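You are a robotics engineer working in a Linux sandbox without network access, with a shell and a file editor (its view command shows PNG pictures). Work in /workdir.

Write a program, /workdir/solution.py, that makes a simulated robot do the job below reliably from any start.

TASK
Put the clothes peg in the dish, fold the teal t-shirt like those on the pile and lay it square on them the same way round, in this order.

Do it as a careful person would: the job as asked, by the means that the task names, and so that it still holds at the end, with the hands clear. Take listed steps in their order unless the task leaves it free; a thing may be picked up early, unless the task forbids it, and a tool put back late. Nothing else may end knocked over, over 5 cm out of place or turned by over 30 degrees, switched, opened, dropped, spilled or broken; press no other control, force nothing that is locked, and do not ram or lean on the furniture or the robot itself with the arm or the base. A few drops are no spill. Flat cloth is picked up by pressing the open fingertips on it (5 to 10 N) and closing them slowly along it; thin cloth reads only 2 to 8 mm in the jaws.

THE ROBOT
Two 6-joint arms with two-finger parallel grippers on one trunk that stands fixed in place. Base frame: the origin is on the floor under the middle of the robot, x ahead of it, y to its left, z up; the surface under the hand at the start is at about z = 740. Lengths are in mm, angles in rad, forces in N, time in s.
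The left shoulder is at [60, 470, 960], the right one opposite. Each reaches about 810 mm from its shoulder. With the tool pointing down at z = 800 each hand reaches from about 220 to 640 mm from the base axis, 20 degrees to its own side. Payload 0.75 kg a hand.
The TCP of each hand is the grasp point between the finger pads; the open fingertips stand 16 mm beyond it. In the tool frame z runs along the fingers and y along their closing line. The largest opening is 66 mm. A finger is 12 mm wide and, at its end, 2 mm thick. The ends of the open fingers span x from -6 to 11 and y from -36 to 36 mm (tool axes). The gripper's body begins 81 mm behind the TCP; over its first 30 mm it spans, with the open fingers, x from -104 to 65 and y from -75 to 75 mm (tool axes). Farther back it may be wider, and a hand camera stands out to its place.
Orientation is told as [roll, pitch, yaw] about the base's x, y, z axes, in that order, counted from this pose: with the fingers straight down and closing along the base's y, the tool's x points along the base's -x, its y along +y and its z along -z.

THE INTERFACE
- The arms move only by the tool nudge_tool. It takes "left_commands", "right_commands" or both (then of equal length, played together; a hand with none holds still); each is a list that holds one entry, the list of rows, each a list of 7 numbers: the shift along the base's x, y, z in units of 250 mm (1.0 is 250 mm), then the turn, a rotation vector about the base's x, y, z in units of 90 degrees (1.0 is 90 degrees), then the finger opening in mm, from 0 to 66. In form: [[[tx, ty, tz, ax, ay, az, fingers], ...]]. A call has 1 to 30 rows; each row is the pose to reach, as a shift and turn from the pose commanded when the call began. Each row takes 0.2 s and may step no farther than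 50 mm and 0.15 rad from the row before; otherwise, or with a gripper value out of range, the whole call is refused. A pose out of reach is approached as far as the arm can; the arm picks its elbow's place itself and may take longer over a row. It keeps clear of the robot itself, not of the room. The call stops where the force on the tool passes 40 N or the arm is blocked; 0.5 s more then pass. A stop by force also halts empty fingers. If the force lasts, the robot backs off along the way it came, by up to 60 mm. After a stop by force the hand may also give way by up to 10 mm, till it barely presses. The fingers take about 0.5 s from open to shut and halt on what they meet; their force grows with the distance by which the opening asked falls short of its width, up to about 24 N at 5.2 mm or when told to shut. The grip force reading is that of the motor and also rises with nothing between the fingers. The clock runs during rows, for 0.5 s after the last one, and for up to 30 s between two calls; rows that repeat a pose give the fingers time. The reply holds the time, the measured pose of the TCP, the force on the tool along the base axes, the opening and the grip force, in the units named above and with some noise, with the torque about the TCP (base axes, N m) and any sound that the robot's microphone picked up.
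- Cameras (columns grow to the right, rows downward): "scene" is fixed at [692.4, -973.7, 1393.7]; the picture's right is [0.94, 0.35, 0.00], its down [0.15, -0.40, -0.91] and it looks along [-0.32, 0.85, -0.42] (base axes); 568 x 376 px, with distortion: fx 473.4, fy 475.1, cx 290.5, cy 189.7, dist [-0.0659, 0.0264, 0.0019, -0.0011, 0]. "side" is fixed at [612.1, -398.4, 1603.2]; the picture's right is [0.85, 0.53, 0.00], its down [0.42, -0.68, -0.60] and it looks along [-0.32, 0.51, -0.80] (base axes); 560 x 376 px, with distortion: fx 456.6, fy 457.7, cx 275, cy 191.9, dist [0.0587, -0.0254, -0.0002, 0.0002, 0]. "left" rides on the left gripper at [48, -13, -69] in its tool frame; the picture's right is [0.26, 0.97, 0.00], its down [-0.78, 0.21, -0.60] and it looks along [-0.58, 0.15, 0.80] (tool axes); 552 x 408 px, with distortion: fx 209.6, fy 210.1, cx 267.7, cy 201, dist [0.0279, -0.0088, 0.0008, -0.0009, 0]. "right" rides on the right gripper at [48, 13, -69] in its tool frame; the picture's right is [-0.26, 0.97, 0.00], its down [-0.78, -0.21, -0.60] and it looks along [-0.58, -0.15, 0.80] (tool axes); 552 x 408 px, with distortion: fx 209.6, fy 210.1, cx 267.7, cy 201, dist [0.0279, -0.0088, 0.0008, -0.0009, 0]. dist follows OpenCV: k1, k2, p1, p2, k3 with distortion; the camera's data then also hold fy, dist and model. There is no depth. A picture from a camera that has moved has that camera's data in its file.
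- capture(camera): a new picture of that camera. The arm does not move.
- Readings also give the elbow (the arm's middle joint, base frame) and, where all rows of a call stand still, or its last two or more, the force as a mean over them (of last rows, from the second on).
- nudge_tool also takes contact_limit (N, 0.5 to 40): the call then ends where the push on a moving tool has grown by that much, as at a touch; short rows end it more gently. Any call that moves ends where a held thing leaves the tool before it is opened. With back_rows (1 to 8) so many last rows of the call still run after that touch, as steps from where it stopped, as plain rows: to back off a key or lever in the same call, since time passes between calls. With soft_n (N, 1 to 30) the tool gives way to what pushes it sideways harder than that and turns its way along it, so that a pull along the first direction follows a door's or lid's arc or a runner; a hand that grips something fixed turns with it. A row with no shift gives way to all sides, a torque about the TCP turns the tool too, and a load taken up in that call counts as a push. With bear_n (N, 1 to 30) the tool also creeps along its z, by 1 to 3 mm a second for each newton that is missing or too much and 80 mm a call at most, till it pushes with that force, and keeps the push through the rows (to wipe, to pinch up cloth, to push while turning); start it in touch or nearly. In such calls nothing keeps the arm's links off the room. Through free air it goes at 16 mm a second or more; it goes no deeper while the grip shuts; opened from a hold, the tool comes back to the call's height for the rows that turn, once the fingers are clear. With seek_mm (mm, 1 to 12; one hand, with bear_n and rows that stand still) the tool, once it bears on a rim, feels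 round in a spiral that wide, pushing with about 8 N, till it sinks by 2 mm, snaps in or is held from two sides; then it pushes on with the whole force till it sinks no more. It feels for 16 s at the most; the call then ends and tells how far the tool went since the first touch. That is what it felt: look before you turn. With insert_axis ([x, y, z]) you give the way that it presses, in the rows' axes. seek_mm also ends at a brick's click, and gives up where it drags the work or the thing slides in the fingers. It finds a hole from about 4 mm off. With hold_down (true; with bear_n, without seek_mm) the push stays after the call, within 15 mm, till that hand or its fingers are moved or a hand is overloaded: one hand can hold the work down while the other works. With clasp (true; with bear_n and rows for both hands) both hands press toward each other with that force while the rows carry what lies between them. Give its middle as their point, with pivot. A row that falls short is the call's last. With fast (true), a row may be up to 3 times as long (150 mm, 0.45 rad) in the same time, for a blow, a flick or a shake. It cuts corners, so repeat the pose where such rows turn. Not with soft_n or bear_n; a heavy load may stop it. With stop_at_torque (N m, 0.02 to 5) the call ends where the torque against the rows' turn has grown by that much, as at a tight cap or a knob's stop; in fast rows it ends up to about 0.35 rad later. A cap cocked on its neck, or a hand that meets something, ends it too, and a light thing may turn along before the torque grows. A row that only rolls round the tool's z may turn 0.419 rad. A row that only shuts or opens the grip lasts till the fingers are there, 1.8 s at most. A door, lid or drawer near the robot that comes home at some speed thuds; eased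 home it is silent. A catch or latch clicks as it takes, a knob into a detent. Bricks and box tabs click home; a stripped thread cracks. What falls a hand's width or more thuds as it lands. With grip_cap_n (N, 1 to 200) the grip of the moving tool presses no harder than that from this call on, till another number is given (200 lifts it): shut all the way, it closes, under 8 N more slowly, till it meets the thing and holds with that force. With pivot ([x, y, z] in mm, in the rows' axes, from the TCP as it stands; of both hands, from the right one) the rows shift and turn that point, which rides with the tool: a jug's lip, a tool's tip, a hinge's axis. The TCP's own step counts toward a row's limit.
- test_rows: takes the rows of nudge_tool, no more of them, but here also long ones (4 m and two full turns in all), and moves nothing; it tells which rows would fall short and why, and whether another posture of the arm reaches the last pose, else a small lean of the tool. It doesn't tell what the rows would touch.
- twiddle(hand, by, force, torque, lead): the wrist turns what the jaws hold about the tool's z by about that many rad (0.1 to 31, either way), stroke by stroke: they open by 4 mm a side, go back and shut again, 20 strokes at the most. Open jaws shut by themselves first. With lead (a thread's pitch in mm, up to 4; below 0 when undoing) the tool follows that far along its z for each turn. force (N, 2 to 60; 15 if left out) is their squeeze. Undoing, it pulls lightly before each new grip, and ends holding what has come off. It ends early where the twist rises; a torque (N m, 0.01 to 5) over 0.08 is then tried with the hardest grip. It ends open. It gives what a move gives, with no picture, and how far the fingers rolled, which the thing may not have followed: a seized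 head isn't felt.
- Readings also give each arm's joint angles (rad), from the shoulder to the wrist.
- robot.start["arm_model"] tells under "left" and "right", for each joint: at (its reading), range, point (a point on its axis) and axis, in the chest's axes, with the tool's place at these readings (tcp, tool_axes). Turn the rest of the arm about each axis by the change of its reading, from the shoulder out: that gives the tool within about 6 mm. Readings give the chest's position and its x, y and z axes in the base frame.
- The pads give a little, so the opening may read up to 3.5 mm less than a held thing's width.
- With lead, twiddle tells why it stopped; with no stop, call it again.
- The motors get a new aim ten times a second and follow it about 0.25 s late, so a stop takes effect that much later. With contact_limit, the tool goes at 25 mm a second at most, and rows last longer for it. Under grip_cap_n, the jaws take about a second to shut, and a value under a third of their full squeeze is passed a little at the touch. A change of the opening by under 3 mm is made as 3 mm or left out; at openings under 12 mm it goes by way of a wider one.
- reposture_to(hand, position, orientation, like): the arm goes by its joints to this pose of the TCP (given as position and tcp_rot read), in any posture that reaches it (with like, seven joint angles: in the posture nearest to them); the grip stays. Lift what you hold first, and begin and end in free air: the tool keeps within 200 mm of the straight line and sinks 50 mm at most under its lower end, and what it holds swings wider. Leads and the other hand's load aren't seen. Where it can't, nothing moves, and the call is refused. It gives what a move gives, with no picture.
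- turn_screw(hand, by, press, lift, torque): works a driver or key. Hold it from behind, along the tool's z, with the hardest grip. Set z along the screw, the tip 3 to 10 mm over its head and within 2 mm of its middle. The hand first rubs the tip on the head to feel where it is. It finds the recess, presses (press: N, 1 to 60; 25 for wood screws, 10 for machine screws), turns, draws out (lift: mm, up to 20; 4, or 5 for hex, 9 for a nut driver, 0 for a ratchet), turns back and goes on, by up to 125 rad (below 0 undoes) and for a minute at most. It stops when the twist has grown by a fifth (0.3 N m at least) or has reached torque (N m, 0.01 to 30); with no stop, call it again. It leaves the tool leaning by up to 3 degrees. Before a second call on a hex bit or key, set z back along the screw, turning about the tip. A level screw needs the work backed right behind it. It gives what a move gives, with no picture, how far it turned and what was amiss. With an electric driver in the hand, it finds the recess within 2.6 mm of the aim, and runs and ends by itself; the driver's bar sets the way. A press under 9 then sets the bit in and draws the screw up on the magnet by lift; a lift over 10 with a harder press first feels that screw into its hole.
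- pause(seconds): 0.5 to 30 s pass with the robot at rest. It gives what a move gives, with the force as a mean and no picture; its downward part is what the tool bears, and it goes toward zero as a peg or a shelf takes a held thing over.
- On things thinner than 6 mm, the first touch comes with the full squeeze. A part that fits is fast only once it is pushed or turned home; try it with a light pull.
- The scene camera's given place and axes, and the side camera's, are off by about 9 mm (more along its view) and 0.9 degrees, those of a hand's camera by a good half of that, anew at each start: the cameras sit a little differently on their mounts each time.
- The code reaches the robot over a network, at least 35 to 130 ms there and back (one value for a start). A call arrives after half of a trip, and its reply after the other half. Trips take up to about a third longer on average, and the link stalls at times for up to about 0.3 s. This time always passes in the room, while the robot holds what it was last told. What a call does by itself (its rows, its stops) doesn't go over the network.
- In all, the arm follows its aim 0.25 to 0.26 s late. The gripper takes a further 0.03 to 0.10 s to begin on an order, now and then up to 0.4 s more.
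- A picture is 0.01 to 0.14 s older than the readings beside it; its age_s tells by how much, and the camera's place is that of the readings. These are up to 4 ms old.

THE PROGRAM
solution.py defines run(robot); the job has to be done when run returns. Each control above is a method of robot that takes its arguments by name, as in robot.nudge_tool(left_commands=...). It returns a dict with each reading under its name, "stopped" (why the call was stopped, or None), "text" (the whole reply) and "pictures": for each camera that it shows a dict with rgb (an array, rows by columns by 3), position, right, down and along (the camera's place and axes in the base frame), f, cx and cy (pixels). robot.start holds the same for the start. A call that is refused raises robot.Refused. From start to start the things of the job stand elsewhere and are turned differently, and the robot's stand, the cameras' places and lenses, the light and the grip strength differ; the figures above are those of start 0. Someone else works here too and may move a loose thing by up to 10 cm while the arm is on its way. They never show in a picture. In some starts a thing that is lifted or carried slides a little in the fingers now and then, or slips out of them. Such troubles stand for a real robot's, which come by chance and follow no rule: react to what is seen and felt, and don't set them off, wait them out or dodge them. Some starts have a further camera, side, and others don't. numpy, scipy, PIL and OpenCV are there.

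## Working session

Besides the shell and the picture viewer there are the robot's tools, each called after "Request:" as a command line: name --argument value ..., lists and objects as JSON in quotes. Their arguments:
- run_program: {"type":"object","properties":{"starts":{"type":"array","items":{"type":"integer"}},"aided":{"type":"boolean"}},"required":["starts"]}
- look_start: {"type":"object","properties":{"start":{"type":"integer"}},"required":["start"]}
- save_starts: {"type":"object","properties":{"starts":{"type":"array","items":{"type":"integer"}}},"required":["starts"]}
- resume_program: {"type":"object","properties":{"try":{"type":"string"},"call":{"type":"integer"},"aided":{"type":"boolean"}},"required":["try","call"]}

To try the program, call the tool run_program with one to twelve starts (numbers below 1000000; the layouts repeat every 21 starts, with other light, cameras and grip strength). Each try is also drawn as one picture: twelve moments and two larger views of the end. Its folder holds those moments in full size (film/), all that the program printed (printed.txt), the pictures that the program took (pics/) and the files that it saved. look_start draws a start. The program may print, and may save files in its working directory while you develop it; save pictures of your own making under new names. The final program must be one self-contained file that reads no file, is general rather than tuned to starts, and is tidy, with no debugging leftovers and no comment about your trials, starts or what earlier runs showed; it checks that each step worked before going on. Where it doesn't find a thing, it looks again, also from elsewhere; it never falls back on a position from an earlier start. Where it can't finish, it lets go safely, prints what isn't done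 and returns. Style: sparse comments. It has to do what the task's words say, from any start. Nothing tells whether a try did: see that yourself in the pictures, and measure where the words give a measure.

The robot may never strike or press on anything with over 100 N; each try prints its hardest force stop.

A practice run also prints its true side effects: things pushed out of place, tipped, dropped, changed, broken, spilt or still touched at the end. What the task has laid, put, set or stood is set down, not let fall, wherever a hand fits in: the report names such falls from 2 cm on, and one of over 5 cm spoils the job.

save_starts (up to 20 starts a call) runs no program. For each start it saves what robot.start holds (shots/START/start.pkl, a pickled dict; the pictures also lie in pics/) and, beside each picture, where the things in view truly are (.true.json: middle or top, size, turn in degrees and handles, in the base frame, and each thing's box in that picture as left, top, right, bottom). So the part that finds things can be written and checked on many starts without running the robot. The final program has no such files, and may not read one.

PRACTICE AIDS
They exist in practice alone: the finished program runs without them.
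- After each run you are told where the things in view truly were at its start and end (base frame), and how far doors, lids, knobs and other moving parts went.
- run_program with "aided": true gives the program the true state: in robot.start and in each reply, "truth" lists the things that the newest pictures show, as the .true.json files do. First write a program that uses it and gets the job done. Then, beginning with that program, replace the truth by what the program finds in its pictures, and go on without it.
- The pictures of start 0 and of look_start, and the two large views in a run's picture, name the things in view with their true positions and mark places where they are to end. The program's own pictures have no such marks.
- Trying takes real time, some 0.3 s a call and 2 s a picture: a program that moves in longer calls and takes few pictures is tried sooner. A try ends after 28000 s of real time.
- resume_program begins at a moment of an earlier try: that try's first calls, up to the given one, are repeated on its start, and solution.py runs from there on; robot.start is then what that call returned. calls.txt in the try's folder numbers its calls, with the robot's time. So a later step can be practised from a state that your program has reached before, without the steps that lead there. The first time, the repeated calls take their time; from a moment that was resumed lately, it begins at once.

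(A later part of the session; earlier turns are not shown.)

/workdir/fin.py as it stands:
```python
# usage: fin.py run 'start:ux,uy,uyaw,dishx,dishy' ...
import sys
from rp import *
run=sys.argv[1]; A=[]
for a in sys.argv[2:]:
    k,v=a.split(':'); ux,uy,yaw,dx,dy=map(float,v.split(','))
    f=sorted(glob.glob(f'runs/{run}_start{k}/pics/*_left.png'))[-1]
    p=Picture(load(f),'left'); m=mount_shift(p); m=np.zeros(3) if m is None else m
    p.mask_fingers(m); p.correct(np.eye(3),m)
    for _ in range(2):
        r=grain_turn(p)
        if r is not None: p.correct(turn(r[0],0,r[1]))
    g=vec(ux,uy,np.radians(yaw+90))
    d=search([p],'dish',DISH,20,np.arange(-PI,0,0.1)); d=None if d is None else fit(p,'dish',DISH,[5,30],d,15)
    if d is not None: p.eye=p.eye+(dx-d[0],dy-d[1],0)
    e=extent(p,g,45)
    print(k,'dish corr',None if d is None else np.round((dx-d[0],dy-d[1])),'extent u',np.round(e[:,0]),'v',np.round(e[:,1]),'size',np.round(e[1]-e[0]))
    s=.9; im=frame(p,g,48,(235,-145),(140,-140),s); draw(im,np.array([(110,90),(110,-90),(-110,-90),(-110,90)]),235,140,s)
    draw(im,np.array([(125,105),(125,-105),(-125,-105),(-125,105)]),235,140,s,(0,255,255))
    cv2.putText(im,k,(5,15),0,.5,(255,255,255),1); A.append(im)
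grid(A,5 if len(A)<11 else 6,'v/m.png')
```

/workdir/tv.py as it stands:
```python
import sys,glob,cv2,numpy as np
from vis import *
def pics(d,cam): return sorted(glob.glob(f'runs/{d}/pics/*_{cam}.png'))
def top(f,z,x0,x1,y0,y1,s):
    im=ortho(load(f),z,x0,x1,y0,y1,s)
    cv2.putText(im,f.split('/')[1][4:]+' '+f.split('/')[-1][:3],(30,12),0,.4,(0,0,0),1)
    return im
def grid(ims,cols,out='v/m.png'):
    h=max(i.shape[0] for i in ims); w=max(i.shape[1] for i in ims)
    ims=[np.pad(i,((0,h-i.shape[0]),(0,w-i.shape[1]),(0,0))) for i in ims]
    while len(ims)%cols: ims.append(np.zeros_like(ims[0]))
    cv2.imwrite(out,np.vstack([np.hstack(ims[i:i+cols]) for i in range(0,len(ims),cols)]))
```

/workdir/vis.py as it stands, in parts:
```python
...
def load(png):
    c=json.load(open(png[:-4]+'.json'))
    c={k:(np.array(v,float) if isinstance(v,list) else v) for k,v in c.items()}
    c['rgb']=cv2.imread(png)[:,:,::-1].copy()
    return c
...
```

Request:
run_program --starts '[20005,20026,20009,20014,20016,20004,20010,20018,20012,20020,20003,20000]'

```text
start 20005: the program ran to its end; ended at 246 s after 131 calls; force stops 0; side effects: none; picture: runs/048_start20005/film.png
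truly, at the start (base frame, mm): clothes peg middle [287.0, -173.0, 748.0], turned -17.0 degrees; class dish top [495.0, 460.0, 745.0], turned -90.0 degrees; teal t-shirt middle [418.0, 90.0, 742.0], its own corners (two of the hem, then the upper outer ends) [[187.0, 257.0, 742.0], [187.0, -76.0, 742.0], [533.0, -162.0, 743.0], [533.0, 342.0, 743.0]], the middle of its top edge [621.0, 90.0, 742.0], 100% lying open; folded teal t-shirt middle [310.0, 419.0, 771.0], turned -93.0 degrees; folded teal t-shirt middle [308.0, 419.0, 750.0], turned -96.0 degrees; dish middle [495.0, 460.0, 755.0], turned -90.0 degrees; napkin middle [390.0, -330.0, 755.0], its own corners [[386.0, -238.0, 741.0], [346.0, -324.0, 741.0], [385.0, -487.0, 741.0], [519.0, -301.0, 741.0]], 31% lying open
truly, at the end (base frame, mm): clothes peg middle [498.0, 452.0, 753.0], turned -90.0 degrees; class dish top [495.0, 460.0, 745.0], turned -90.0 degrees; teal t-shirt middle [324.0, 424.0, 797.0], its own corners (two of the hem, then the upper outer ends) [[414.0, 451.0, 787.0], [374.0, 365.0, 791.0], [381.0, 421.0, 787.0], [378.0, 381.0, 793.0]], the middle of its top edge [446.0, 417.0, 783.0], 29% lying open; napkin middle [390.0, -330.0, 755.0], its own corners [[386.0, -238.0, 741.0], [346.0, -324.0, 741.0], [385.0, -487.0, 741.0], [519.0, -301.0, 741.0]], 31% lying open; flavour card middle [205.0, -410.0, 773.0], turned -90.0 degrees; iced petit four middle [227.0, -530.0, 764.0], turned -96.0 degrees; folded teal t-shirt middle [339.0, 424.0, 771.0], turned -95.0 degrees; folded teal t-shirt middle [336.0, 417.0, 750.0], turned -94.0 degrees; iced petit four middle [227.0, -607.0, 763.0], turned -92.0 degrees; dish middle [495.0, 460.0, 755.0], turned -90.0 degrees; sample plate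 middle [227.0, -645.0, 743.0], turned -90.0 degrees; iced petit four middle [227.0, -684.0, 763.0], turned -86.0 degrees; door lever middle [-11.0, 672.0, 1021.0], turned to -0.0 degrees (shut 0.0, open 40.0)
truly, parts that move: door lever turns from 0 (shut) to 40 (open) degrees: -0 at the start, -0 to -0 on the way, -0 at the end

start 20026: the program ran to its end; ended at 252 s after 136 calls; force stops 0; side effects: none; picture: runs/048_start20026/film.png
truly, at the start (base frame, mm): clothes peg middle [287.0, -173.0, 748.0], turned -17.0 degrees; class dish top [495.0, 460.0, 745.0], turned -90.0 degrees; teal t-shirt middle [418.0, 90.0, 742.0], its own corners (two of the hem, then the upper outer ends) [[187.0, 257.0, 742.0], [187.0, -76.0, 742.0], [533.0, -162.0, 743.0], [533.0, 342.0, 743.0]], the middle of its top edge [621.0, 90.0, 742.0], 100% lying open; folded teal t-shirt middle [310.0, 419.0, 771.0], turned -93.0 degrees; folded teal t-shirt middle [308.0, 419.0, 750.0], turned -96.0 degrees; dish middle [495.0, 460.0, 755.0], turned -90.0 degrees; napkin middle [390.0, -330.0, 755.0], its own corners [[386.0, -238.0, 741.0], [346.0, -324.0, 741.0], [385.0, -487.0, 741.0], [519.0, -301.0, 741.0]], 31% lying open
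truly, at the end (base frame, mm): clothes peg middle [502.0, 454.0, 753.0], turned -91.0 degrees; class dish top [498.0, 460.0, 745.0], turned -90.0 degrees; teal t-shirt middle [316.0, 427.0, 796.0], its own corners (two of the hem, then the upper outer ends) [[399.0, 460.0, 787.0], [392.0, 362.0, 787.0], [369.0, 437.0, 786.0], [376.0, 380.0, 796.0]], the middle of its top edge [437.0, 421.0, 783.0], 29% lying open; napkin middle [390.0, -330.0, 755.0], its own corners [[386.0, -238.0, 741.0], [346.0, -324.0, 741.0], [385.0, -487.0, 741.0], [519.0, -301.0, 741.0]], 31% lying open; flavour card middle [205.0, -410.0, 773.0], turned -90.0 degrees; iced petit four middle [227.0, -530.0, 764.0], turned -96.0 degrees; folded teal t-shirt middle [334.0, 425.0, 771.0], turned -93.0 degrees; folded teal t-shirt middle [333.0, 418.0, 750.0], turned -93.0 degrees; iced petit four middle [227.0, -607.0, 763.0], turned -92.0 degrees; dish middle [498.0, 460.0, 755.0], turned -90.0 degrees; sample plate middle [227.0, -645.0, 743.0], turned -90.0 degrees; door lever middle [-11.0, 672.0, 1021.0], turned to -0.0 degrees (shut 0.0, open 40.0); iced petit four middle [227.0, -684.0, 763.0], turned -86.0 degrees
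truly, parts that move: door lever turns from 0 (shut) to 40 (open) degrees: -0 at the start, -0 to -0 on the way, -0 at the end

start 20009: the program ran to its end; ended at 252 s after 140 calls; force stops 0; side effects: none; picture: runs/048_start20009/film.png
truly, at the start (base frame, mm): clothes peg middle [385.0, -154.0, 748.0], turned -93.0 degrees; class dish top [545.0, 460.0, 745.0], turned -90.0 degrees; teal t-shirt middle [468.0, 90.0, 742.0], its own corners (two of the hem, then the upper outer ends) [[237.0, 257.0, 742.0], [237.0, -76.0, 742.0], [583.0, -162.0, 743.0], [583.0, 342.0, 743.0]], the middle of its top edge [671.0, 90.0, 742.0], 100% lying open; folded teal t-shirt middle [351.0, 417.0, 771.0], turned -89.0 degrees; folded teal t-shirt middle [349.0, 420.0, 750.0], turned -92.0 degrees; dish middle [545.0, 460.0, 755.0], turned -90.0 degrees; napkin middle [440.0, -330.0, 755.0], its own corners [[436.0, -238.0, 741.0], [396.0, -324.0, 741.0], [435.0, -487.0, 741.0], [569.0, -301.0, 741.0]], 31% lying open; flavour card middle [255.0, -410.0, 773.0], turned -90.0 degrees
truly, at the end (base frame, mm): clothes peg middle [548.0, 453.0, 753.0], turned -90.0 degrees; class dish top [549.0, 460.0, 745.0], turned -90.0 degrees; teal t-shirt middle [337.0, 412.0, 794.0], its own corners (two of the hem, then the upper outer ends) [[427.0, 453.0, 787.0], [426.0, 359.0, 789.0], [391.0, 418.0, 787.0], [394.0, 378.0, 793.0]], the middle of its top edge [456.0, 421.0, 783.0], 29% lying open; flavour card middle [255.0, -410.0, 773.0], turned -90.0 degrees; napkin middle [440.0, -330.0, 755.0], its own corners [[436.0, -238.0, 741.0], [396.0, -324.0, 741.0], [435.0, -487.0, 741.0], [569.0, -301.0, 741.0]], 31% lying open; iced petit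 four middle [277.0, -530.0, 764.0], turned -96.0 degrees; folded teal t-shirt middle [348.0, 416.0, 771.0], turned -86.0 degrees; folded teal t-shirt middle [352.0, 413.0, 750.0], turned -87.0 degrees; iced petit four middle [277.0, -607.0, 763.0], turned -92.0 degrees; dish middle [549.0, 460.0, 755.0], turned -90.0 degrees; sample plate middle [277.0, -645.0, 743.0], turned -90.0 degrees; door lever middle [39.0, 672.0, 1021.0], turned to -0.0 degrees (shut 0.0, open 40.0); iced petit four middle [277.0, -684.0, 763.0], turned -86.0 degrees
truly, parts that move: door lever turns from 0 (shut) to 40 (open) degrees: -0 at the start, -0 to -0 on the way, -0 at the end

start 20014: the program ran to its end; ended at 229 s after 120 calls; force stops 0; side effects: none; picture: runs/048_start20014/film.png
truly, at the start (base frame, mm): clothes peg middle [304.0, -147.0, 748.0], turned 124.0 degrees; class dish top [495.0, 460.0, 745.0], turned -90.0 degrees; teal t-shirt middle [418.0, 90.0, 742.0], its own corners (two of the hem, then the upper outer ends) [[187.0, 256.0, 742.0], [187.0, -77.0, 742.0], [533.0, -163.0, 743.0], [533.0, 342.0, 743.0]], the middle of its top edge [621.0, 90.0, 742.0], 100% lying open; folded teal t-shirt middle [309.0, 442.0, 771.0], turned -86.0 degrees; dish middle [495.0, 460.0, 755.0], turned -90.0 degrees; folded teal t-shirt middle [310.0, 447.0, 750.0], turned -89.0 degrees; napkin middle [390.0, -330.0, 755.0], its own corners [[386.0, -238.0, 741.0], [346.0, -324.0, 741.0], [384.0, -487.0, 741.0], [519.0, -301.0, 741.0]], 31% lying open
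truly, at the end (base frame, mm): clothes peg middle [490.0, 459.0, 753.0], turned 93.0 degrees; class dish top [494.0, 461.0, 745.0], turned -88.0 degrees; teal t-shirt middle [302.0, 450.0, 796.0], its own corners (two of the hem, then the upper outer ends) [[389.0, 478.0, 792.0], [397.0, 431.0, 786.0], [346.0, 456.0, 789.0], [365.0, 412.0, 798.0]], the middle of its top edge [415.0, 461.0, 783.0], 27% lying open; napkin middle [390.0, -330.0, 755.0], its own corners [[386.0, -238.0, 741.0], [346.0, -324.0, 741.0], [384.0, -487.0, 741.0], [519.0, -301.0, 741.0]], 31% lying open; flavour card middle [205.0, -410.0, 773.0], turned -90.0 degrees; iced petit four middle [227.0, -530.0, 764.0], turned -96.0 degrees; folded teal t-shirt middle [323.0, 446.0, 771.0], turned -87.0 degrees; folded teal t-shirt middle [326.0, 443.0, 750.0], turned -87.0 degrees; dish middle [494.0, 461.0, 755.0], turned -88.0 degrees; iced petit four middle [227.0, -607.0, 763.0], turned -92.0 degrees; sample plate middle [227.0, -645.0, 743.0], turned -90.0 degrees; door lever middle [-11.0, 672.0, 1021.0], turned to -0.0 degrees (shut 0.0, open 40.0); iced petit four middle [227.0, -684.0, 763.0], turned -86.0 degrees
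truly, parts that move: door lever turns from 0 (shut) to 40 (open) degrees: -0 at the start, -0 to -0 on the way, -0 at the end

start 20016: the program ran to its end; ended at 273 s after 143 calls; force stops 0; side effects: none; picture: runs/048_start20016/film.png
truly, at the start (base frame, mm): clothes peg middle [244.0, -123.0, 748.0], turned 8.0 degrees; class dish top [495.0, 510.0, 745.0], turned -90.0 degrees; teal t-shirt middle [418.0, 140.0, 742.0], its own corners (two of the hem, then the upper outer ends) [[187.0, 306.0, 742.0], [187.0, -27.0, 742.0], [533.0, -113.0, 743.0], [533.0, 392.0, 743.0]], the middle of its top edge [621.0, 140.0, 742.0], 100% lying open; folded teal t-shirt middle [309.0, 528.0, 771.0], turned -93.0 degrees; folded teal t-shirt middle [307.0, 528.0, 750.0], turned -96.0 degrees; dish middle [495.0, 510.0, 755.0], turned -90.0 degrees; napkin middle [390.0, -280.0, 755.0], its own corners [[386.0, -188.0, 741.0], [346.0, -274.0, 741.0], [384.0, -437.0, 741.0], [519.0, -251.0, 741.0]], 31% lying open; flavour card middle [205.0, -360.0, 773.0], turned -90.0 degrees
truly, at the end (base frame, mm): clothes peg middle [498.0, 508.0, 753.0], turned -89.0 degrees; class dish top [495.0, 510.0, 745.0], turned -90.0 degrees; teal t-shirt middle [307.0, 531.0, 796.0], its own corners (two of the hem, then the upper outer ends) [[403.0, 546.0, 793.0], [402.0, 498.0, 787.0], [362.0, 547.0, 787.0], [346.0, 473.0, 802.0]], the middle of its top edge [416.0, 531.0, 783.0], 27% lying open; napkin middle [390.0, -280.0, 755.0], its own corners [[386.0, -188.0, 741.0], [346.0, -274.0, 741.0], [384.0, -437.0, 741.0], [519.0, -251.0, 741.0]], 31% lying open; flavour card middle [205.0, -360.0, 773.0], turned -90.0 degrees; iced petit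 four middle [227.0, -480.0, 764.0], turned -96.0 degrees; folded teal t-shirt middle [327.0, 535.0, 771.0], turned -91.0 degrees; iced petit four middle [227.0, -557.0, 763.0], turned -92.0 degrees; folded teal t-shirt middle [327.0, 529.0, 750.0], turned -91.0 degrees; dish middle [495.0, 510.0, 755.0], turned -90.0 degrees; sample plate middle [227.0, -595.0, 743.0], turned -90.0 degrees; iced petit four middle [227.0, -634.0, 763.0], turned -86.0 degrees; door lever middle [-11.0, 722.0, 1021.0], turned to -0.0 degrees (shut 0.0, open 40.0); leaflet middle [668.0, -560.0, 873.0], turned -90.0 degrees
truly, parts that move: door lever turns from 0 (shut) to 40 (open) degrees: -0 at the start, -0 to -0 on the way, -0 at the end

start 20004: the program ran to its end; ended at 235 s after 131 calls; force stops 0; side effects: none; picture: runs/048_start20004/film.png
truly, at the start (base frame, mm): clothes peg middle [272.0, -132.0, 748.0], turned -128.0 degrees; class dish top [495.0, 460.0, 745.0], turned -90.0 degrees; teal t-shirt middle [418.0, 90.0, 742.0], its own corners (two of the hem, then the upper outer ends) [[187.0, 256.0, 742.0], [187.0, -77.0, 742.0], [533.0, -163.0, 743.0], [533.0, 342.0, 743.0]], the middle of its top edge [621.0, 90.0, 742.0], 100% lying open; folded teal t-shirt middle [309.0, 424.0, 771.0], turned -89.0 degrees; folded teal t-shirt middle [307.0, 428.0, 750.0], turned -91.0 degrees; dish middle [495.0, 460.0, 755.0], turned -90.0 degrees; napkin middle [390.0, -330.0, 755.0], its own corners [[386.0, -238.0, 741.0], [346.0, -324.0, 741.0], [384.0, -487.0, 741.0], [519.0, -301.0, 741.0]], 31% lying open
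truly, at the end (base frame, mm): clothes peg middle [490.0, 453.0, 753.0], turned -89.0 degrees; class dish top [494.0, 460.0, 745.0], turned -88.0 degrees; teal t-shirt middle [311.0, 429.0, 797.0], its own corners (two of the hem, then the upper outer ends) [[423.0, 461.0, 789.0], [426.0, 404.0, 786.0], [369.0, 426.0, 791.0], [342.0, 364.0, 803.0]], the middle of its top edge [412.0, 438.0, 789.0], 24% lying open; napkin middle [390.0, -330.0, 755.0], its own corners [[386.0, -238.0, 741.0], [346.0, -324.0, 741.0], [384.0, -487.0, 741.0], [519.0, -301.0, 741.0]], 31% lying open; flavour card middle [205.0, -410.0, 773.0], turned -90.0 degrees; folded teal t-shirt middle [328.0, 433.0, 771.0], turned -89.0 degrees; iced petit four middle [227.0, -530.0, 764.0], turned -96.0 degrees; folded teal t-shirt middle [331.0, 429.0, 750.0], turned -89.0 degrees; dish middle [494.0, 460.0, 755.0], turned -88.0 degrees; iced petit four middle [227.0, -607.0, 763.0], turned -92.0 degrees; sample plate middle [227.0, -645.0, 743.0], turned -90.0 degrees; door lever middle [-11.0, 672.0, 1021.0], turned to -0.0 degrees (shut 0.0, open 40.0); iced petit four middle [227.0, -684.0, 763.0], turned -86.0 degrees
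truly, parts that move: door lever turns from 0 (shut) to 40 (open) degrees: -0 at the start, -0 to -0 on the way, -0 at the end

start 20010: the program ran to its end; ended at 238 s after 124 calls; force stops 0; side effects: none; picture: runs/048_start20010/film.png
truly, at the start (base frame, mm): clothes peg middle [266.0, -113.0, 748.0], turned 150.0 degrees; class dish top [495.0, 460.0, 745.0], turned -90.0 degrees; teal t-shirt middle [418.0, 90.0, 742.0], its own corners (two of the hem, then the upper outer ends) [[187.0, 257.0, 742.0], [187.0, -76.0, 742.0], [533.0, -162.0, 743.0], [533.0, 342.0, 743.0]], the middle of its top edge [621.0, 90.0, 742.0], 100% lying open; folded teal t-shirt middle [308.0, 447.0, 771.0], turned -88.0 degrees; folded teal t-shirt middle [306.0, 451.0, 750.0], turned -90.0 degrees; dish middle [495.0, 460.0, 755.0], turned -90.0 degrees; napkin middle [390.0, -330.0, 755.0], its own corners [[386.0, -238.0, 741.0], [346.0, -324.0, 741.0], [385.0, -487.0, 741.0], [519.0, -301.0, 741.0]], 31% lying open
truly, at the end (base frame, mm): clothes peg middle [495.0, 467.0, 753.0], turned 91.0 degrees; class dish top [497.0, 460.0, 745.0], turned -90.0 degrees; teal t-shirt middle [314.0, 450.0, 796.0], its own corners (two of the hem, then the upper outer ends) [[401.0, 495.0, 787.0], [374.0, 444.0, 790.0], [382.0, 488.0, 792.0], [370.0, 412.0, 798.0]], the middle of its top edge [434.0, 448.0, 783.0], 29% lying open; napkin middle [390.0, -330.0, 755.0], its own corners [[386.0, -238.0, 741.0], [346.0, -324.0, 741.0], [385.0, -487.0, 741.0], [519.0, -301.0, 741.0]], 31% lying open; flavour card middle [205.0, -410.0, 773.0], turned -90.0 degrees; iced petit four middle [227.0, -530.0, 764.0], turned -96.0 degrees; folded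 teal t-shirt middle [337.0, 452.0, 771.0], turned -90.0 degrees; folded teal t-shirt middle [336.0, 446.0, 750.0], turned -91.0 degrees; iced petit four middle [227.0, -607.0, 763.0], turned -92.0 degrees; dish middle [497.0, 460.0, 755.0], turned -90.0 degrees; door lever middle [-11.0, 672.0, 1021.0], turned to -0.0 degrees (shut 0.0, open 40.0); sample plate middle [227.0, -645.0, 743.0], turned -90.0 degrees; iced petit four middle [227.0, -684.0, 763.0], turned -86.0 degrees
truly, parts that move: door lever turns from 0 (shut) to 40 (open) degrees: -0 at the start, -0 to -0 on the way, -0 at the end

start 20018: the program ran to its end; ended at 228 s after 128 calls; force stops 0; side effects: none; picture: runs/048_start20018/film.png
truly, at the start (base frame, mm): clothes peg middle [334.0, -154.0, 748.0], turned 2.0 degrees; class dish top [545.0, 460.0, 745.0], turned -90.0 degrees; teal t-shirt middle [468.0, 90.0, 742.0], its own corners (two of the hem, then the upper outer ends) [[237.0, 256.0, 742.0], [237.0, -77.0, 742.0], [583.0, -163.0, 743.0], [583.0, 342.0, 743.0]], the middle of its top edge [671.0, 90.0, 742.0], 100% lying open; folded teal t-shirt middle [357.0, 435.0, 771.0], turned -91.0 degrees; folded teal t-shirt middle [355.0, 437.0, 750.0], turned -94.0 degrees; dish middle [545.0, 460.0, 755.0], turned -90.0 degrees; napkin middle [440.0, -330.0, 755.0], its own corners [[436.0, -238.0, 741.0], [396.0, -324.0, 741.0], [434.0, -487.0, 741.0], [569.0, -301.0, 741.0]], 31% lying open; flavour card middle [255.0, -410.0, 773.0], turned -90.0 degrees
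truly, at the end (base frame, mm): clothes peg middle [544.0, 455.0, 753.0], turned -89.0 degrees; class dish top [547.0, 460.0, 745.0], turned -89.0 degrees; teal t-shirt middle [340.0, 433.0, 796.0], its own corners (two of the hem, then the upper outer ends) [[412.0, 461.0, 796.0], [426.0, 405.0, 786.0], [385.0, 482.0, 791.0], [395.0, 383.0, 804.0]], the middle of its top edge [461.0, 436.0, 783.0], 27% lying open; flavour card middle [255.0, -410.0, 773.0], turned -90.0 degrees; napkin middle [440.0, -330.0, 755.0], its own corners [[436.0, -238.0, 741.0], [396.0, -324.0, 741.0], [434.0, -487.0, 741.0], [569.0, -301.0, 741.0]], 31% lying open; iced petit four middle [277.0, -530.0, 764.0], turned -96.0 degrees; folded teal t-shirt middle [354.0, 434.0, 771.0], turned -89.0 degrees; folded teal t-shirt middle [354.0, 430.0, 750.0], turned -90.0 degrees; iced petit four middle [277.0, -607.0, 763.0], turned -92.0 degrees; dish middle [547.0, 460.0, 755.0], turned -89.0 degrees; door lever middle [39.0, 672.0, 1021.0], turned to -0.0 degrees (shut 0.0, open 40.0); sample plate middle [277.0, -645.0, 743.0], turned -90.0 degrees; iced petit four middle [277.0, -684.0, 763.0], turned -86.0 degrees
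truly, parts that move: door lever turns from 0 (shut) to 40 (open) degrees: -0 at the start, -0 to -0 on the way, -0 at the end

start 20012: the program ran to its end; ended at 233 s after 131 calls; force stops 0; side effects: none; picture: runs/048_start20012/film.png
truly, at the start (base frame, mm): clothes peg middle [230.0, -182.0, 748.0], turned 89.0 degrees; class dish top [545.0, 460.0, 745.0], turned -90.0 degrees; teal t-shirt middle [468.0, 90.0, 742.0], its own corners (two of the hem, then the upper outer ends) [[237.0, 257.0, 742.0], [237.0, -76.0, 742.0], [583.0, -162.0, 743.0], [583.0, 342.0, 743.0]], the middle of its top edge [671.0, 90.0, 742.0], 100% lying open; folded teal t-shirt middle [359.0, 443.0, 771.0], turned -92.0 degrees; napkin middle [440.0, -330.0, 755.0], its own corners [[436.0, -238.0, 741.0], [396.0, -324.0, 741.0], [435.0, -487.0, 741.0], [569.0, -301.0, 741.0]], 31% lying open; folded teal t-shirt middle [357.0, 444.0, 750.0], turned -95.0 degrees; dish middle [545.0, 460.0, 755.0], turned -90.0 degrees; flavour card middle [255.0, -410.0, 773.0], turned -90.0 degrees
truly, at the end (base frame, mm): clothes peg middle [542.0, 470.0, 753.0], turned 89.0 degrees; class dish top [545.0, 460.0, 745.0], turned -90.0 degrees; teal t-shirt middle [347.0, 457.0, 796.0], its own corners (two of the hem, then the upper outer ends) [[440.0, 485.0, 787.0], [425.0, 423.0, 787.0], [407.0, 432.0, 794.0], [393.0, 402.0, 803.0]], the middle of its top edge [463.0, 449.0, 783.0], 28% lying open; flavour card middle [255.0, -410.0, 773.0], turned -90.0 degrees; napkin middle [440.0, -330.0, 755.0], its own corners [[436.0, -238.0, 741.0], [396.0, -324.0, 741.0], [435.0, -487.0, 741.0], [569.0, -301.0, 741.0]], 31% lying open; iced petit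 four middle [277.0, -530.0, 764.0], turned -96.0 degrees; folded teal t-shirt middle [368.0, 449.0, 771.0], turned -95.0 degrees; folded teal t-shirt middle [366.0, 442.0, 750.0], turned -94.0 degrees; iced petit four middle [277.0, -607.0, 763.0], turned -92.0 degrees; dish middle [545.0, 460.0, 755.0], turned -90.0 degrees; sample plate middle [277.0, -645.0, 743.0], turned -90.0 degrees; door lever middle [39.0, 672.0, 1021.0], turned to -0.0 degrees (shut 0.0, open 40.0); iced petit four middle [277.0, -684.0, 763.0], turned -86.0 degrees
truly, parts that move: door lever turns from 0 (shut) to 40 (open) degrees: -0 at the start, -0 to -0 on the way, -0 at the end

start 20020: the program ran to its end; ended at 243 s after 119 calls; force stops 0; side effects: none; picture: runs/048_start20020/film.png
truly, at the start (base frame, mm): clothes peg middle [334.0, -157.0, 748.0], turned 113.0 degrees; class dish top [545.0, 460.0, 745.0], turned -90.0 degrees; teal t-shirt middle [468.0, 90.0, 742.0], its own corners (two of the hem, then the upper outer ends) [[237.0, 256.0, 742.0], [237.0, -77.0, 742.0], [583.0, -163.0, 743.0], [583.0, 342.0, 743.0]], the middle of its top edge [671.0, 90.0, 742.0], 100% lying open; folded teal t-shirt middle [365.0, 445.0, 771.0], turned -86.0 degrees; folded teal t-shirt middle [366.0, 450.0, 750.0], turned -89.0 degrees; dish middle [545.0, 460.0, 755.0], turned -90.0 degrees
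truly, at the end (base frame, mm): clothes peg middle [546.0, 463.0, 753.0], turned 89.0 degrees; class dish top [546.0, 460.0, 745.0], turned -90.0 degrees; teal t-shirt middle [350.0, 455.0, 797.0], its own corners (two of the hem, then the upper outer ends) [[431.0, 499.0, 786.0], [441.0, 424.0, 786.0], [390.0, 486.0, 792.0], [395.0, 396.0, 804.0]], the middle of its top edge [467.0, 460.0, 783.0], 27% lying open; flavour card middle [255.0, -410.0, 773.0], turned -90.0 degrees; napkin middle [440.0, -330.0, 755.0], its own corners [[436.0, -238.0, 741.0], [396.0, -324.0, 741.0], [434.0, -487.0, 741.0], [569.0, -301.0, 741.0]], 31% lying open; iced petit four middle [277.0, -530.0, 764.0], turned -96.0 degrees; folded teal t-shirt middle [370.0, 447.0, 771.0], turned -89.0 degrees; folded teal t-shirt middle [377.0, 442.0, 750.0], turned -89.0 degrees; iced petit four middle [277.0, -607.0, 763.0], turned -92.0 degrees; dish middle [546.0, 460.0, 755.0], turned -90.0 degrees; sample plate middle [277.0, -645.0, 743.0], turned -90.0 degrees; door lever middle [39.0, 672.0, 1021.0], turned to -0.0 degrees (shut 0.0, open 40.0); iced petit four middle [277.0, -684.0, 763.0], turned -86.0 degrees
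truly, parts that move: door lever turns from 0 (shut) to 40 (open) degrees: -0 at the start, -0 to -0 on the way, -0 at the end

start 20003: the program ran to its end; ended at 241 s after 136 calls; force stops 0; side effects: none; picture: runs/048_start20003/film.png
truly, at the start (base frame, mm): clothes peg middle [276.0, -212.0, 748.0], turned -70.0 degrees; class dish top [545.0, 460.0, 745.0], turned -90.0 degrees; teal t-shirt middle [468.0, 90.0, 742.0], its own corners (two of the hem, then the upper outer ends) [[237.0, 256.0, 742.0], [237.0, -77.0, 742.0], [583.0, -163.0, 743.0], [583.0, 342.0, 743.0]], the middle of its top edge [671.0, 90.0, 742.0], 100% lying open; folded teal t-shirt middle [367.0, 454.0, 771.0], turned -88.0 degrees; folded teal t-shirt middle [365.0, 458.0, 750.0], turned -91.0 degrees; napkin middle [440.0, -330.0, 755.0], its own corners [[436.0, -238.0, 741.0], [396.0, -324.0, 741.0], [434.0, -487.0, 741.0], [569.0, -301.0, 741.0]], 31% lying open; dish middle [545.0, 460.0, 755.0], turned -90.0 degrees
truly, at the end (base frame, mm): clothes peg middle [536.0, 456.0, 753.0], turned -87.0 degrees; class dish top [542.0, 460.0, 745.0], turned -88.0 degrees; teal t-shirt middle [358.0, 455.0, 794.0], its own corners (two of the hem, then the upper outer ends) [[439.0, 500.0, 786.0], [445.0, 417.0, 786.0], [410.0, 440.0, 787.0], [408.0, 403.0, 797.0]], the middle of its top edge [475.0, 449.0, 783.0], 29% lying open; flavour card middle [255.0, -410.0, 773.0], turned -90.0 degrees; napkin middle [440.0, -330.0, 755.0], its own corners [[436.0, -238.0, 741.0], [396.0, -324.0, 741.0], [434.0, -487.0, 741.0], [569.0, -301.0, 741.0]], 31% lying open; iced petit four middle [277.0, -530.0, 764.0], turned -96.0 degrees; folded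 teal t-shirt middle [373.0, 449.0, 771.0], turned -90.0 degrees; folded teal t-shirt middle [374.0, 444.0, 750.0], turned -90.0 degrees; iced petit four middle [277.0, -607.0, 763.0], turned -92.0 degrees; dish middle [542.0, 460.0, 755.0], turned -88.0 degrees; sample plate middle [277.0, -645.0, 743.0], turned -90.0 degrees; door lever middle [39.0, 672.0, 1021.0], turned to -0.0 degrees (shut 0.0, open 40.0); iced petit four middle [277.0, -684.0, 763.0], turned -86.0 degrees
truly, parts that move: door lever turns from 0 (shut) to 40 (open) degrees: -0 at the start, -0 to -0 on the way, -0 at the end

start 20000: the program ran to its end; ended at 232 s after 127 calls; force stops 0; side effects: none; picture: runs/048_start20000/film.png
truly, at the start (base frame, mm): clothes peg middle [282.0, -152.0, 748.0], turned 2.0 degrees; class dish top [545.0, 460.0, 745.0], turned -90.0 degrees; teal t-shirt middle [468.0, 90.0, 742.0], its own corners (two of the hem, then the upper outer ends) [[237.0, 256.0, 742.0], [237.0, -77.0, 742.0], [583.0, -163.0, 743.0], [583.0, 342.0, 743.0]], the middle of its top edge [671.0, 90.0, 742.0], 100% lying open; folded teal t-shirt middle [357.0, 453.0, 771.0], turned -93.0 degrees; folded teal t-shirt middle [355.0, 453.0, 750.0], turned -96.0 degrees; dish middle [545.0, 460.0, 755.0], turned -90.0 degrees; napkin middle [440.0, -330.0, 755.0], its own corners [[436.0, -238.0, 741.0], [396.0, -324.0, 741.0], [434.0, -487.0, 741.0], [569.0, -301.0, 741.0]], 31% lying open
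truly, at the end (base frame, mm): clothes peg middle [541.0, 458.0, 753.0], turned -88.0 degrees; class dish top [545.0, 460.0, 745.0], turned -89.0 degrees; teal t-shirt middle [335.0, 460.0, 796.0], its own corners (two of the hem, then the upper outer ends) [[401.0, 467.0, 788.0], [425.0, 444.0, 796.0], [381.0, 453.0, 791.0], [389.0, 413.0, 806.0]], the middle of its top edge [453.0, 453.0, 790.0], 27% lying open; flavour card middle [255.0, -410.0, 773.0], turned -90.0 degrees; napkin middle [440.0, -330.0, 755.0], its own corners [[436.0, -238.0, 741.0], [396.0, -324.0, 741.0], [434.0, -487.0, 741.0], [569.0, -301.0, 741.0]], 31% lying open; iced petit four middle [277.0, -530.0, 764.0], turned -96.0 degrees; folded teal t-shirt middle [357.0, 452.0, 771.0], turned -90.0 degrees; folded teal t-shirt middle [357.0, 447.0, 750.0], turned -90.0 degrees; iced petit four middle [277.0, -607.0, 763.0], turned -92.0 degrees; dish middle [545.0, 460.0, 755.0], turned -89.0 degrees; door lever middle [39.0, 672.0, 1021.0], turned to -0.0 degrees (shut 0.0, open 40.0); sample plate middle [277.0, -645.0, 743.0], turned -90.0 degrees; iced petit four middle [277.0, -684.0, 763.0], turned -86.0 degrees
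truly, parts that move: door lever turns from 0 (shut) to 40 (open) degrees: -0 at the start, -0 to -0 on the way, -0 at the end
```

```bash
cd /workdir; cat runs/048_*/printed.txt; python3 fin2.py $(ls runs | grep -E '^048') | cut -c1-175; python3 fin.py 048 20005:339,424,-95,495,460 20026:334,425,-93,498,460 20009:348,416,-86,549,460 20014:323,446,-87,494,461 20016:327,535,-91,495,510 20004:328,433,-89,494,460 20010:337,452,-90,497,460 20018:354,434,-89,547,460 20012:368,449,-95,545,460 20020:370,447,-89,546,460 20003:373,449,-90,542,460 20000:357,452,-90,545,460 >/dev/null
```

```text
000 strip L  86  86  87  90 nan R  86  86  85  81  80 |first L 100  96  96  92 R  80  82  82  82 |n 2 last L  98  98  98  96 R  82  84  86  86 u -120.0 108.0
003 strip L  86  87  87  87 nan R  91  91  93  90  90 |first L  92  92  92  88 R  86  92  96 100 |n 2 last L  94  94  98  96 R  86  84  86  88 u -130.0 104.0
048_start20004 fail IndexError('list index out of range')
005 strip L  86  88  90  90 nan R  85  88  89  88  90 |first L  90  94 100 104 R  90  90  94  90 |n 2 last L  94  94  98  98 R  86  86  96  92 u -124.0 110.0
009 strip L nan  86  86  86 nan R  92  94  93  92  94 |first L  98  92  94  92 R  92  98 102 102 |n 3 last L  96  94  94  94 R  92  92  94  96 u -128.0 110.0
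010 strip L nan 102  95  94 nan R  75  81  83  84  87 |first L  96  98 104 104 R  86  88  94 100 |n 4 last L  98 100 102 100 R  82  86  90 100 u -134.0 104.0
048_start20012 fail IndexError('list index out of range')
014 strip L  87  88  89  92 nan R  95  92  85  82  79 |first L  90  92  96 100 R  84  86  90  88 |n 2 last L  88  90  96  98 R  84  88  90  92 u -126.0 102.0
016 strip L  91  91  91  89 nan R  84  89  94  97  99 |first L  84  86  92  98 R  90  92  96  96 |n 3 last L  82  84  90  90 R  90  90  94  90 u -112.0 112.0
048_start20018 fail IndexError('list index out of range')
020 strip L  98  93  88  87 nan R  68  80  88  91  98 |first L  92  88  88  86 R  76  86  94 104 |n 2 last L  90  84  88  86 R  86  92  96 104 u -114.0 114.0
026 strip L  79  80  85  87 nan R  93  92  91  89  88 |first L  86  88  96 102 R  88  92  98  98 |n 3 last L  90  90  94  94 R  88  90  96 102 u -120.0 116.0
[[88. 89. 89. 89. nan]
 [85. 88. 89. 88. 89.]]
[[ 5.  6.  3.  3. nan]
 [ 8.  5.  4.  5.  7.]]
[[[92. 92. 95. 96.]
  [86. 90. 94. 96.]]

 [[92. 92. 95. 95.]
  [86. 88. 92. 94.]]]
[[[5. 4. 4. 6.]
  [5. 4. 5. 7.]]

 [[5. 5. 4. 4.]
  [3. 3. 4. 6.]]]/workdir/fin2.py:39: RuntimeWarning: Mean of empty slice
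  print(np.nanmean(S,0).round(),np.nanstd(S,0).round(),np.nanmean(K,0).round(),np.nanstd(K,0).round(),sep='\n')
numpy/lib/_nanfunctions_impl.py:2015: RuntimeWarning: Degrees of freedom <= 0 for slice.
  var = nanvar(a, axis=axis, dtype=dtype, out=out, ddof=ddof,
```

View /workdir/v/m.png

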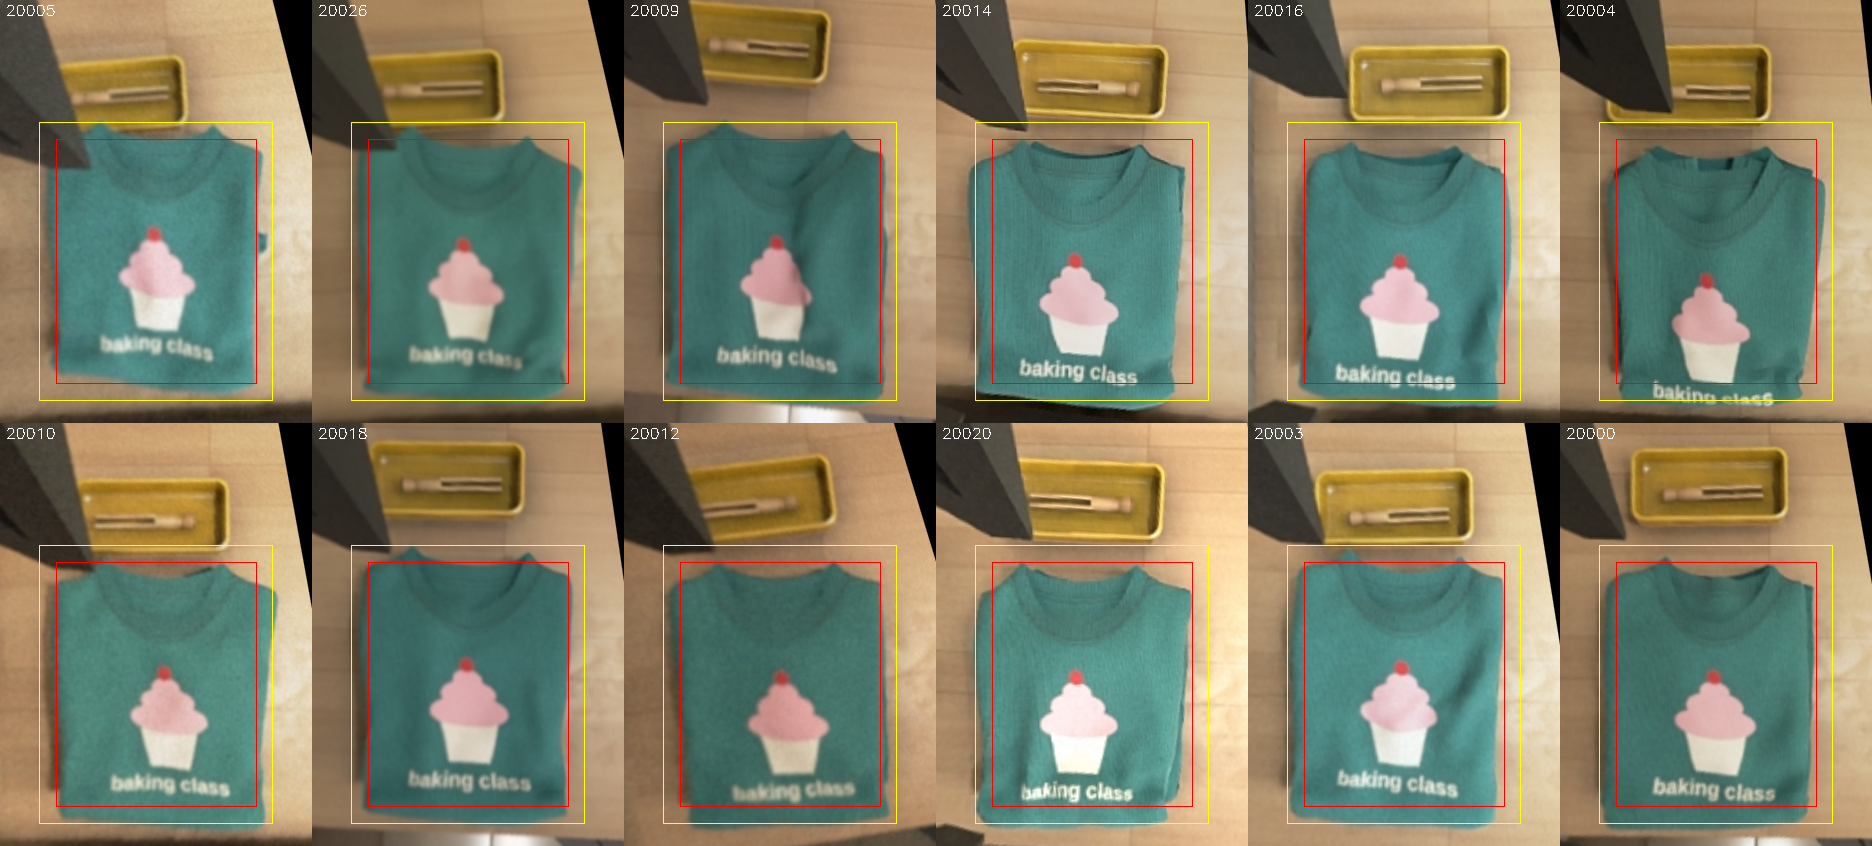

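```bash
cd /workdir && python3 - <<'E'
import glob,cv2,json,numpy as np
from tv import grid
A=[]
for k in (20009,20026,20010):
    fs=sorted(glob.glob(f'runs/048_start{k}/pics/*_left.png'))
    fs=[f for f in fs if json.load(open(f[:-3]+'json'))['position'][2]>1150 and int(f.split('/')[-1][:3])>100][-4:]
    for f in fs:
        im=cv2.imread(f); m=(im[:,:,1].astype(int)>im[:,:,2]+15)&(im[:,:,0].astype(int)>im[:,:,2]+8)
        m=cv2.morphologyEx(m.astype(np.uint8),cv2.MORPH_OPEN,np.ones((5,5)))
        n,l,s,c=cv2.connectedComponentsWithStats(m); i=1+s[1:,4].argmax(); x,y=map(int,c[i])
        im=np.pad(im,((100,100),(100,100),(0,0)))[y+25:y+175,x+20:x+180]
        im=cv2.resize(im,None,fx=2,fy=2,interpolation=cv2.INTER_CUBIC); cv2.putText(im,f'{k} {f[-12:-9]}',(5,15),0,.5,(255,255,255),1); A.append(im)
    while len(A)%4: A.append(np.zeros_like(A[0]))
grid(A,4,'v/m.png')
E
```

```text
(no output)
```

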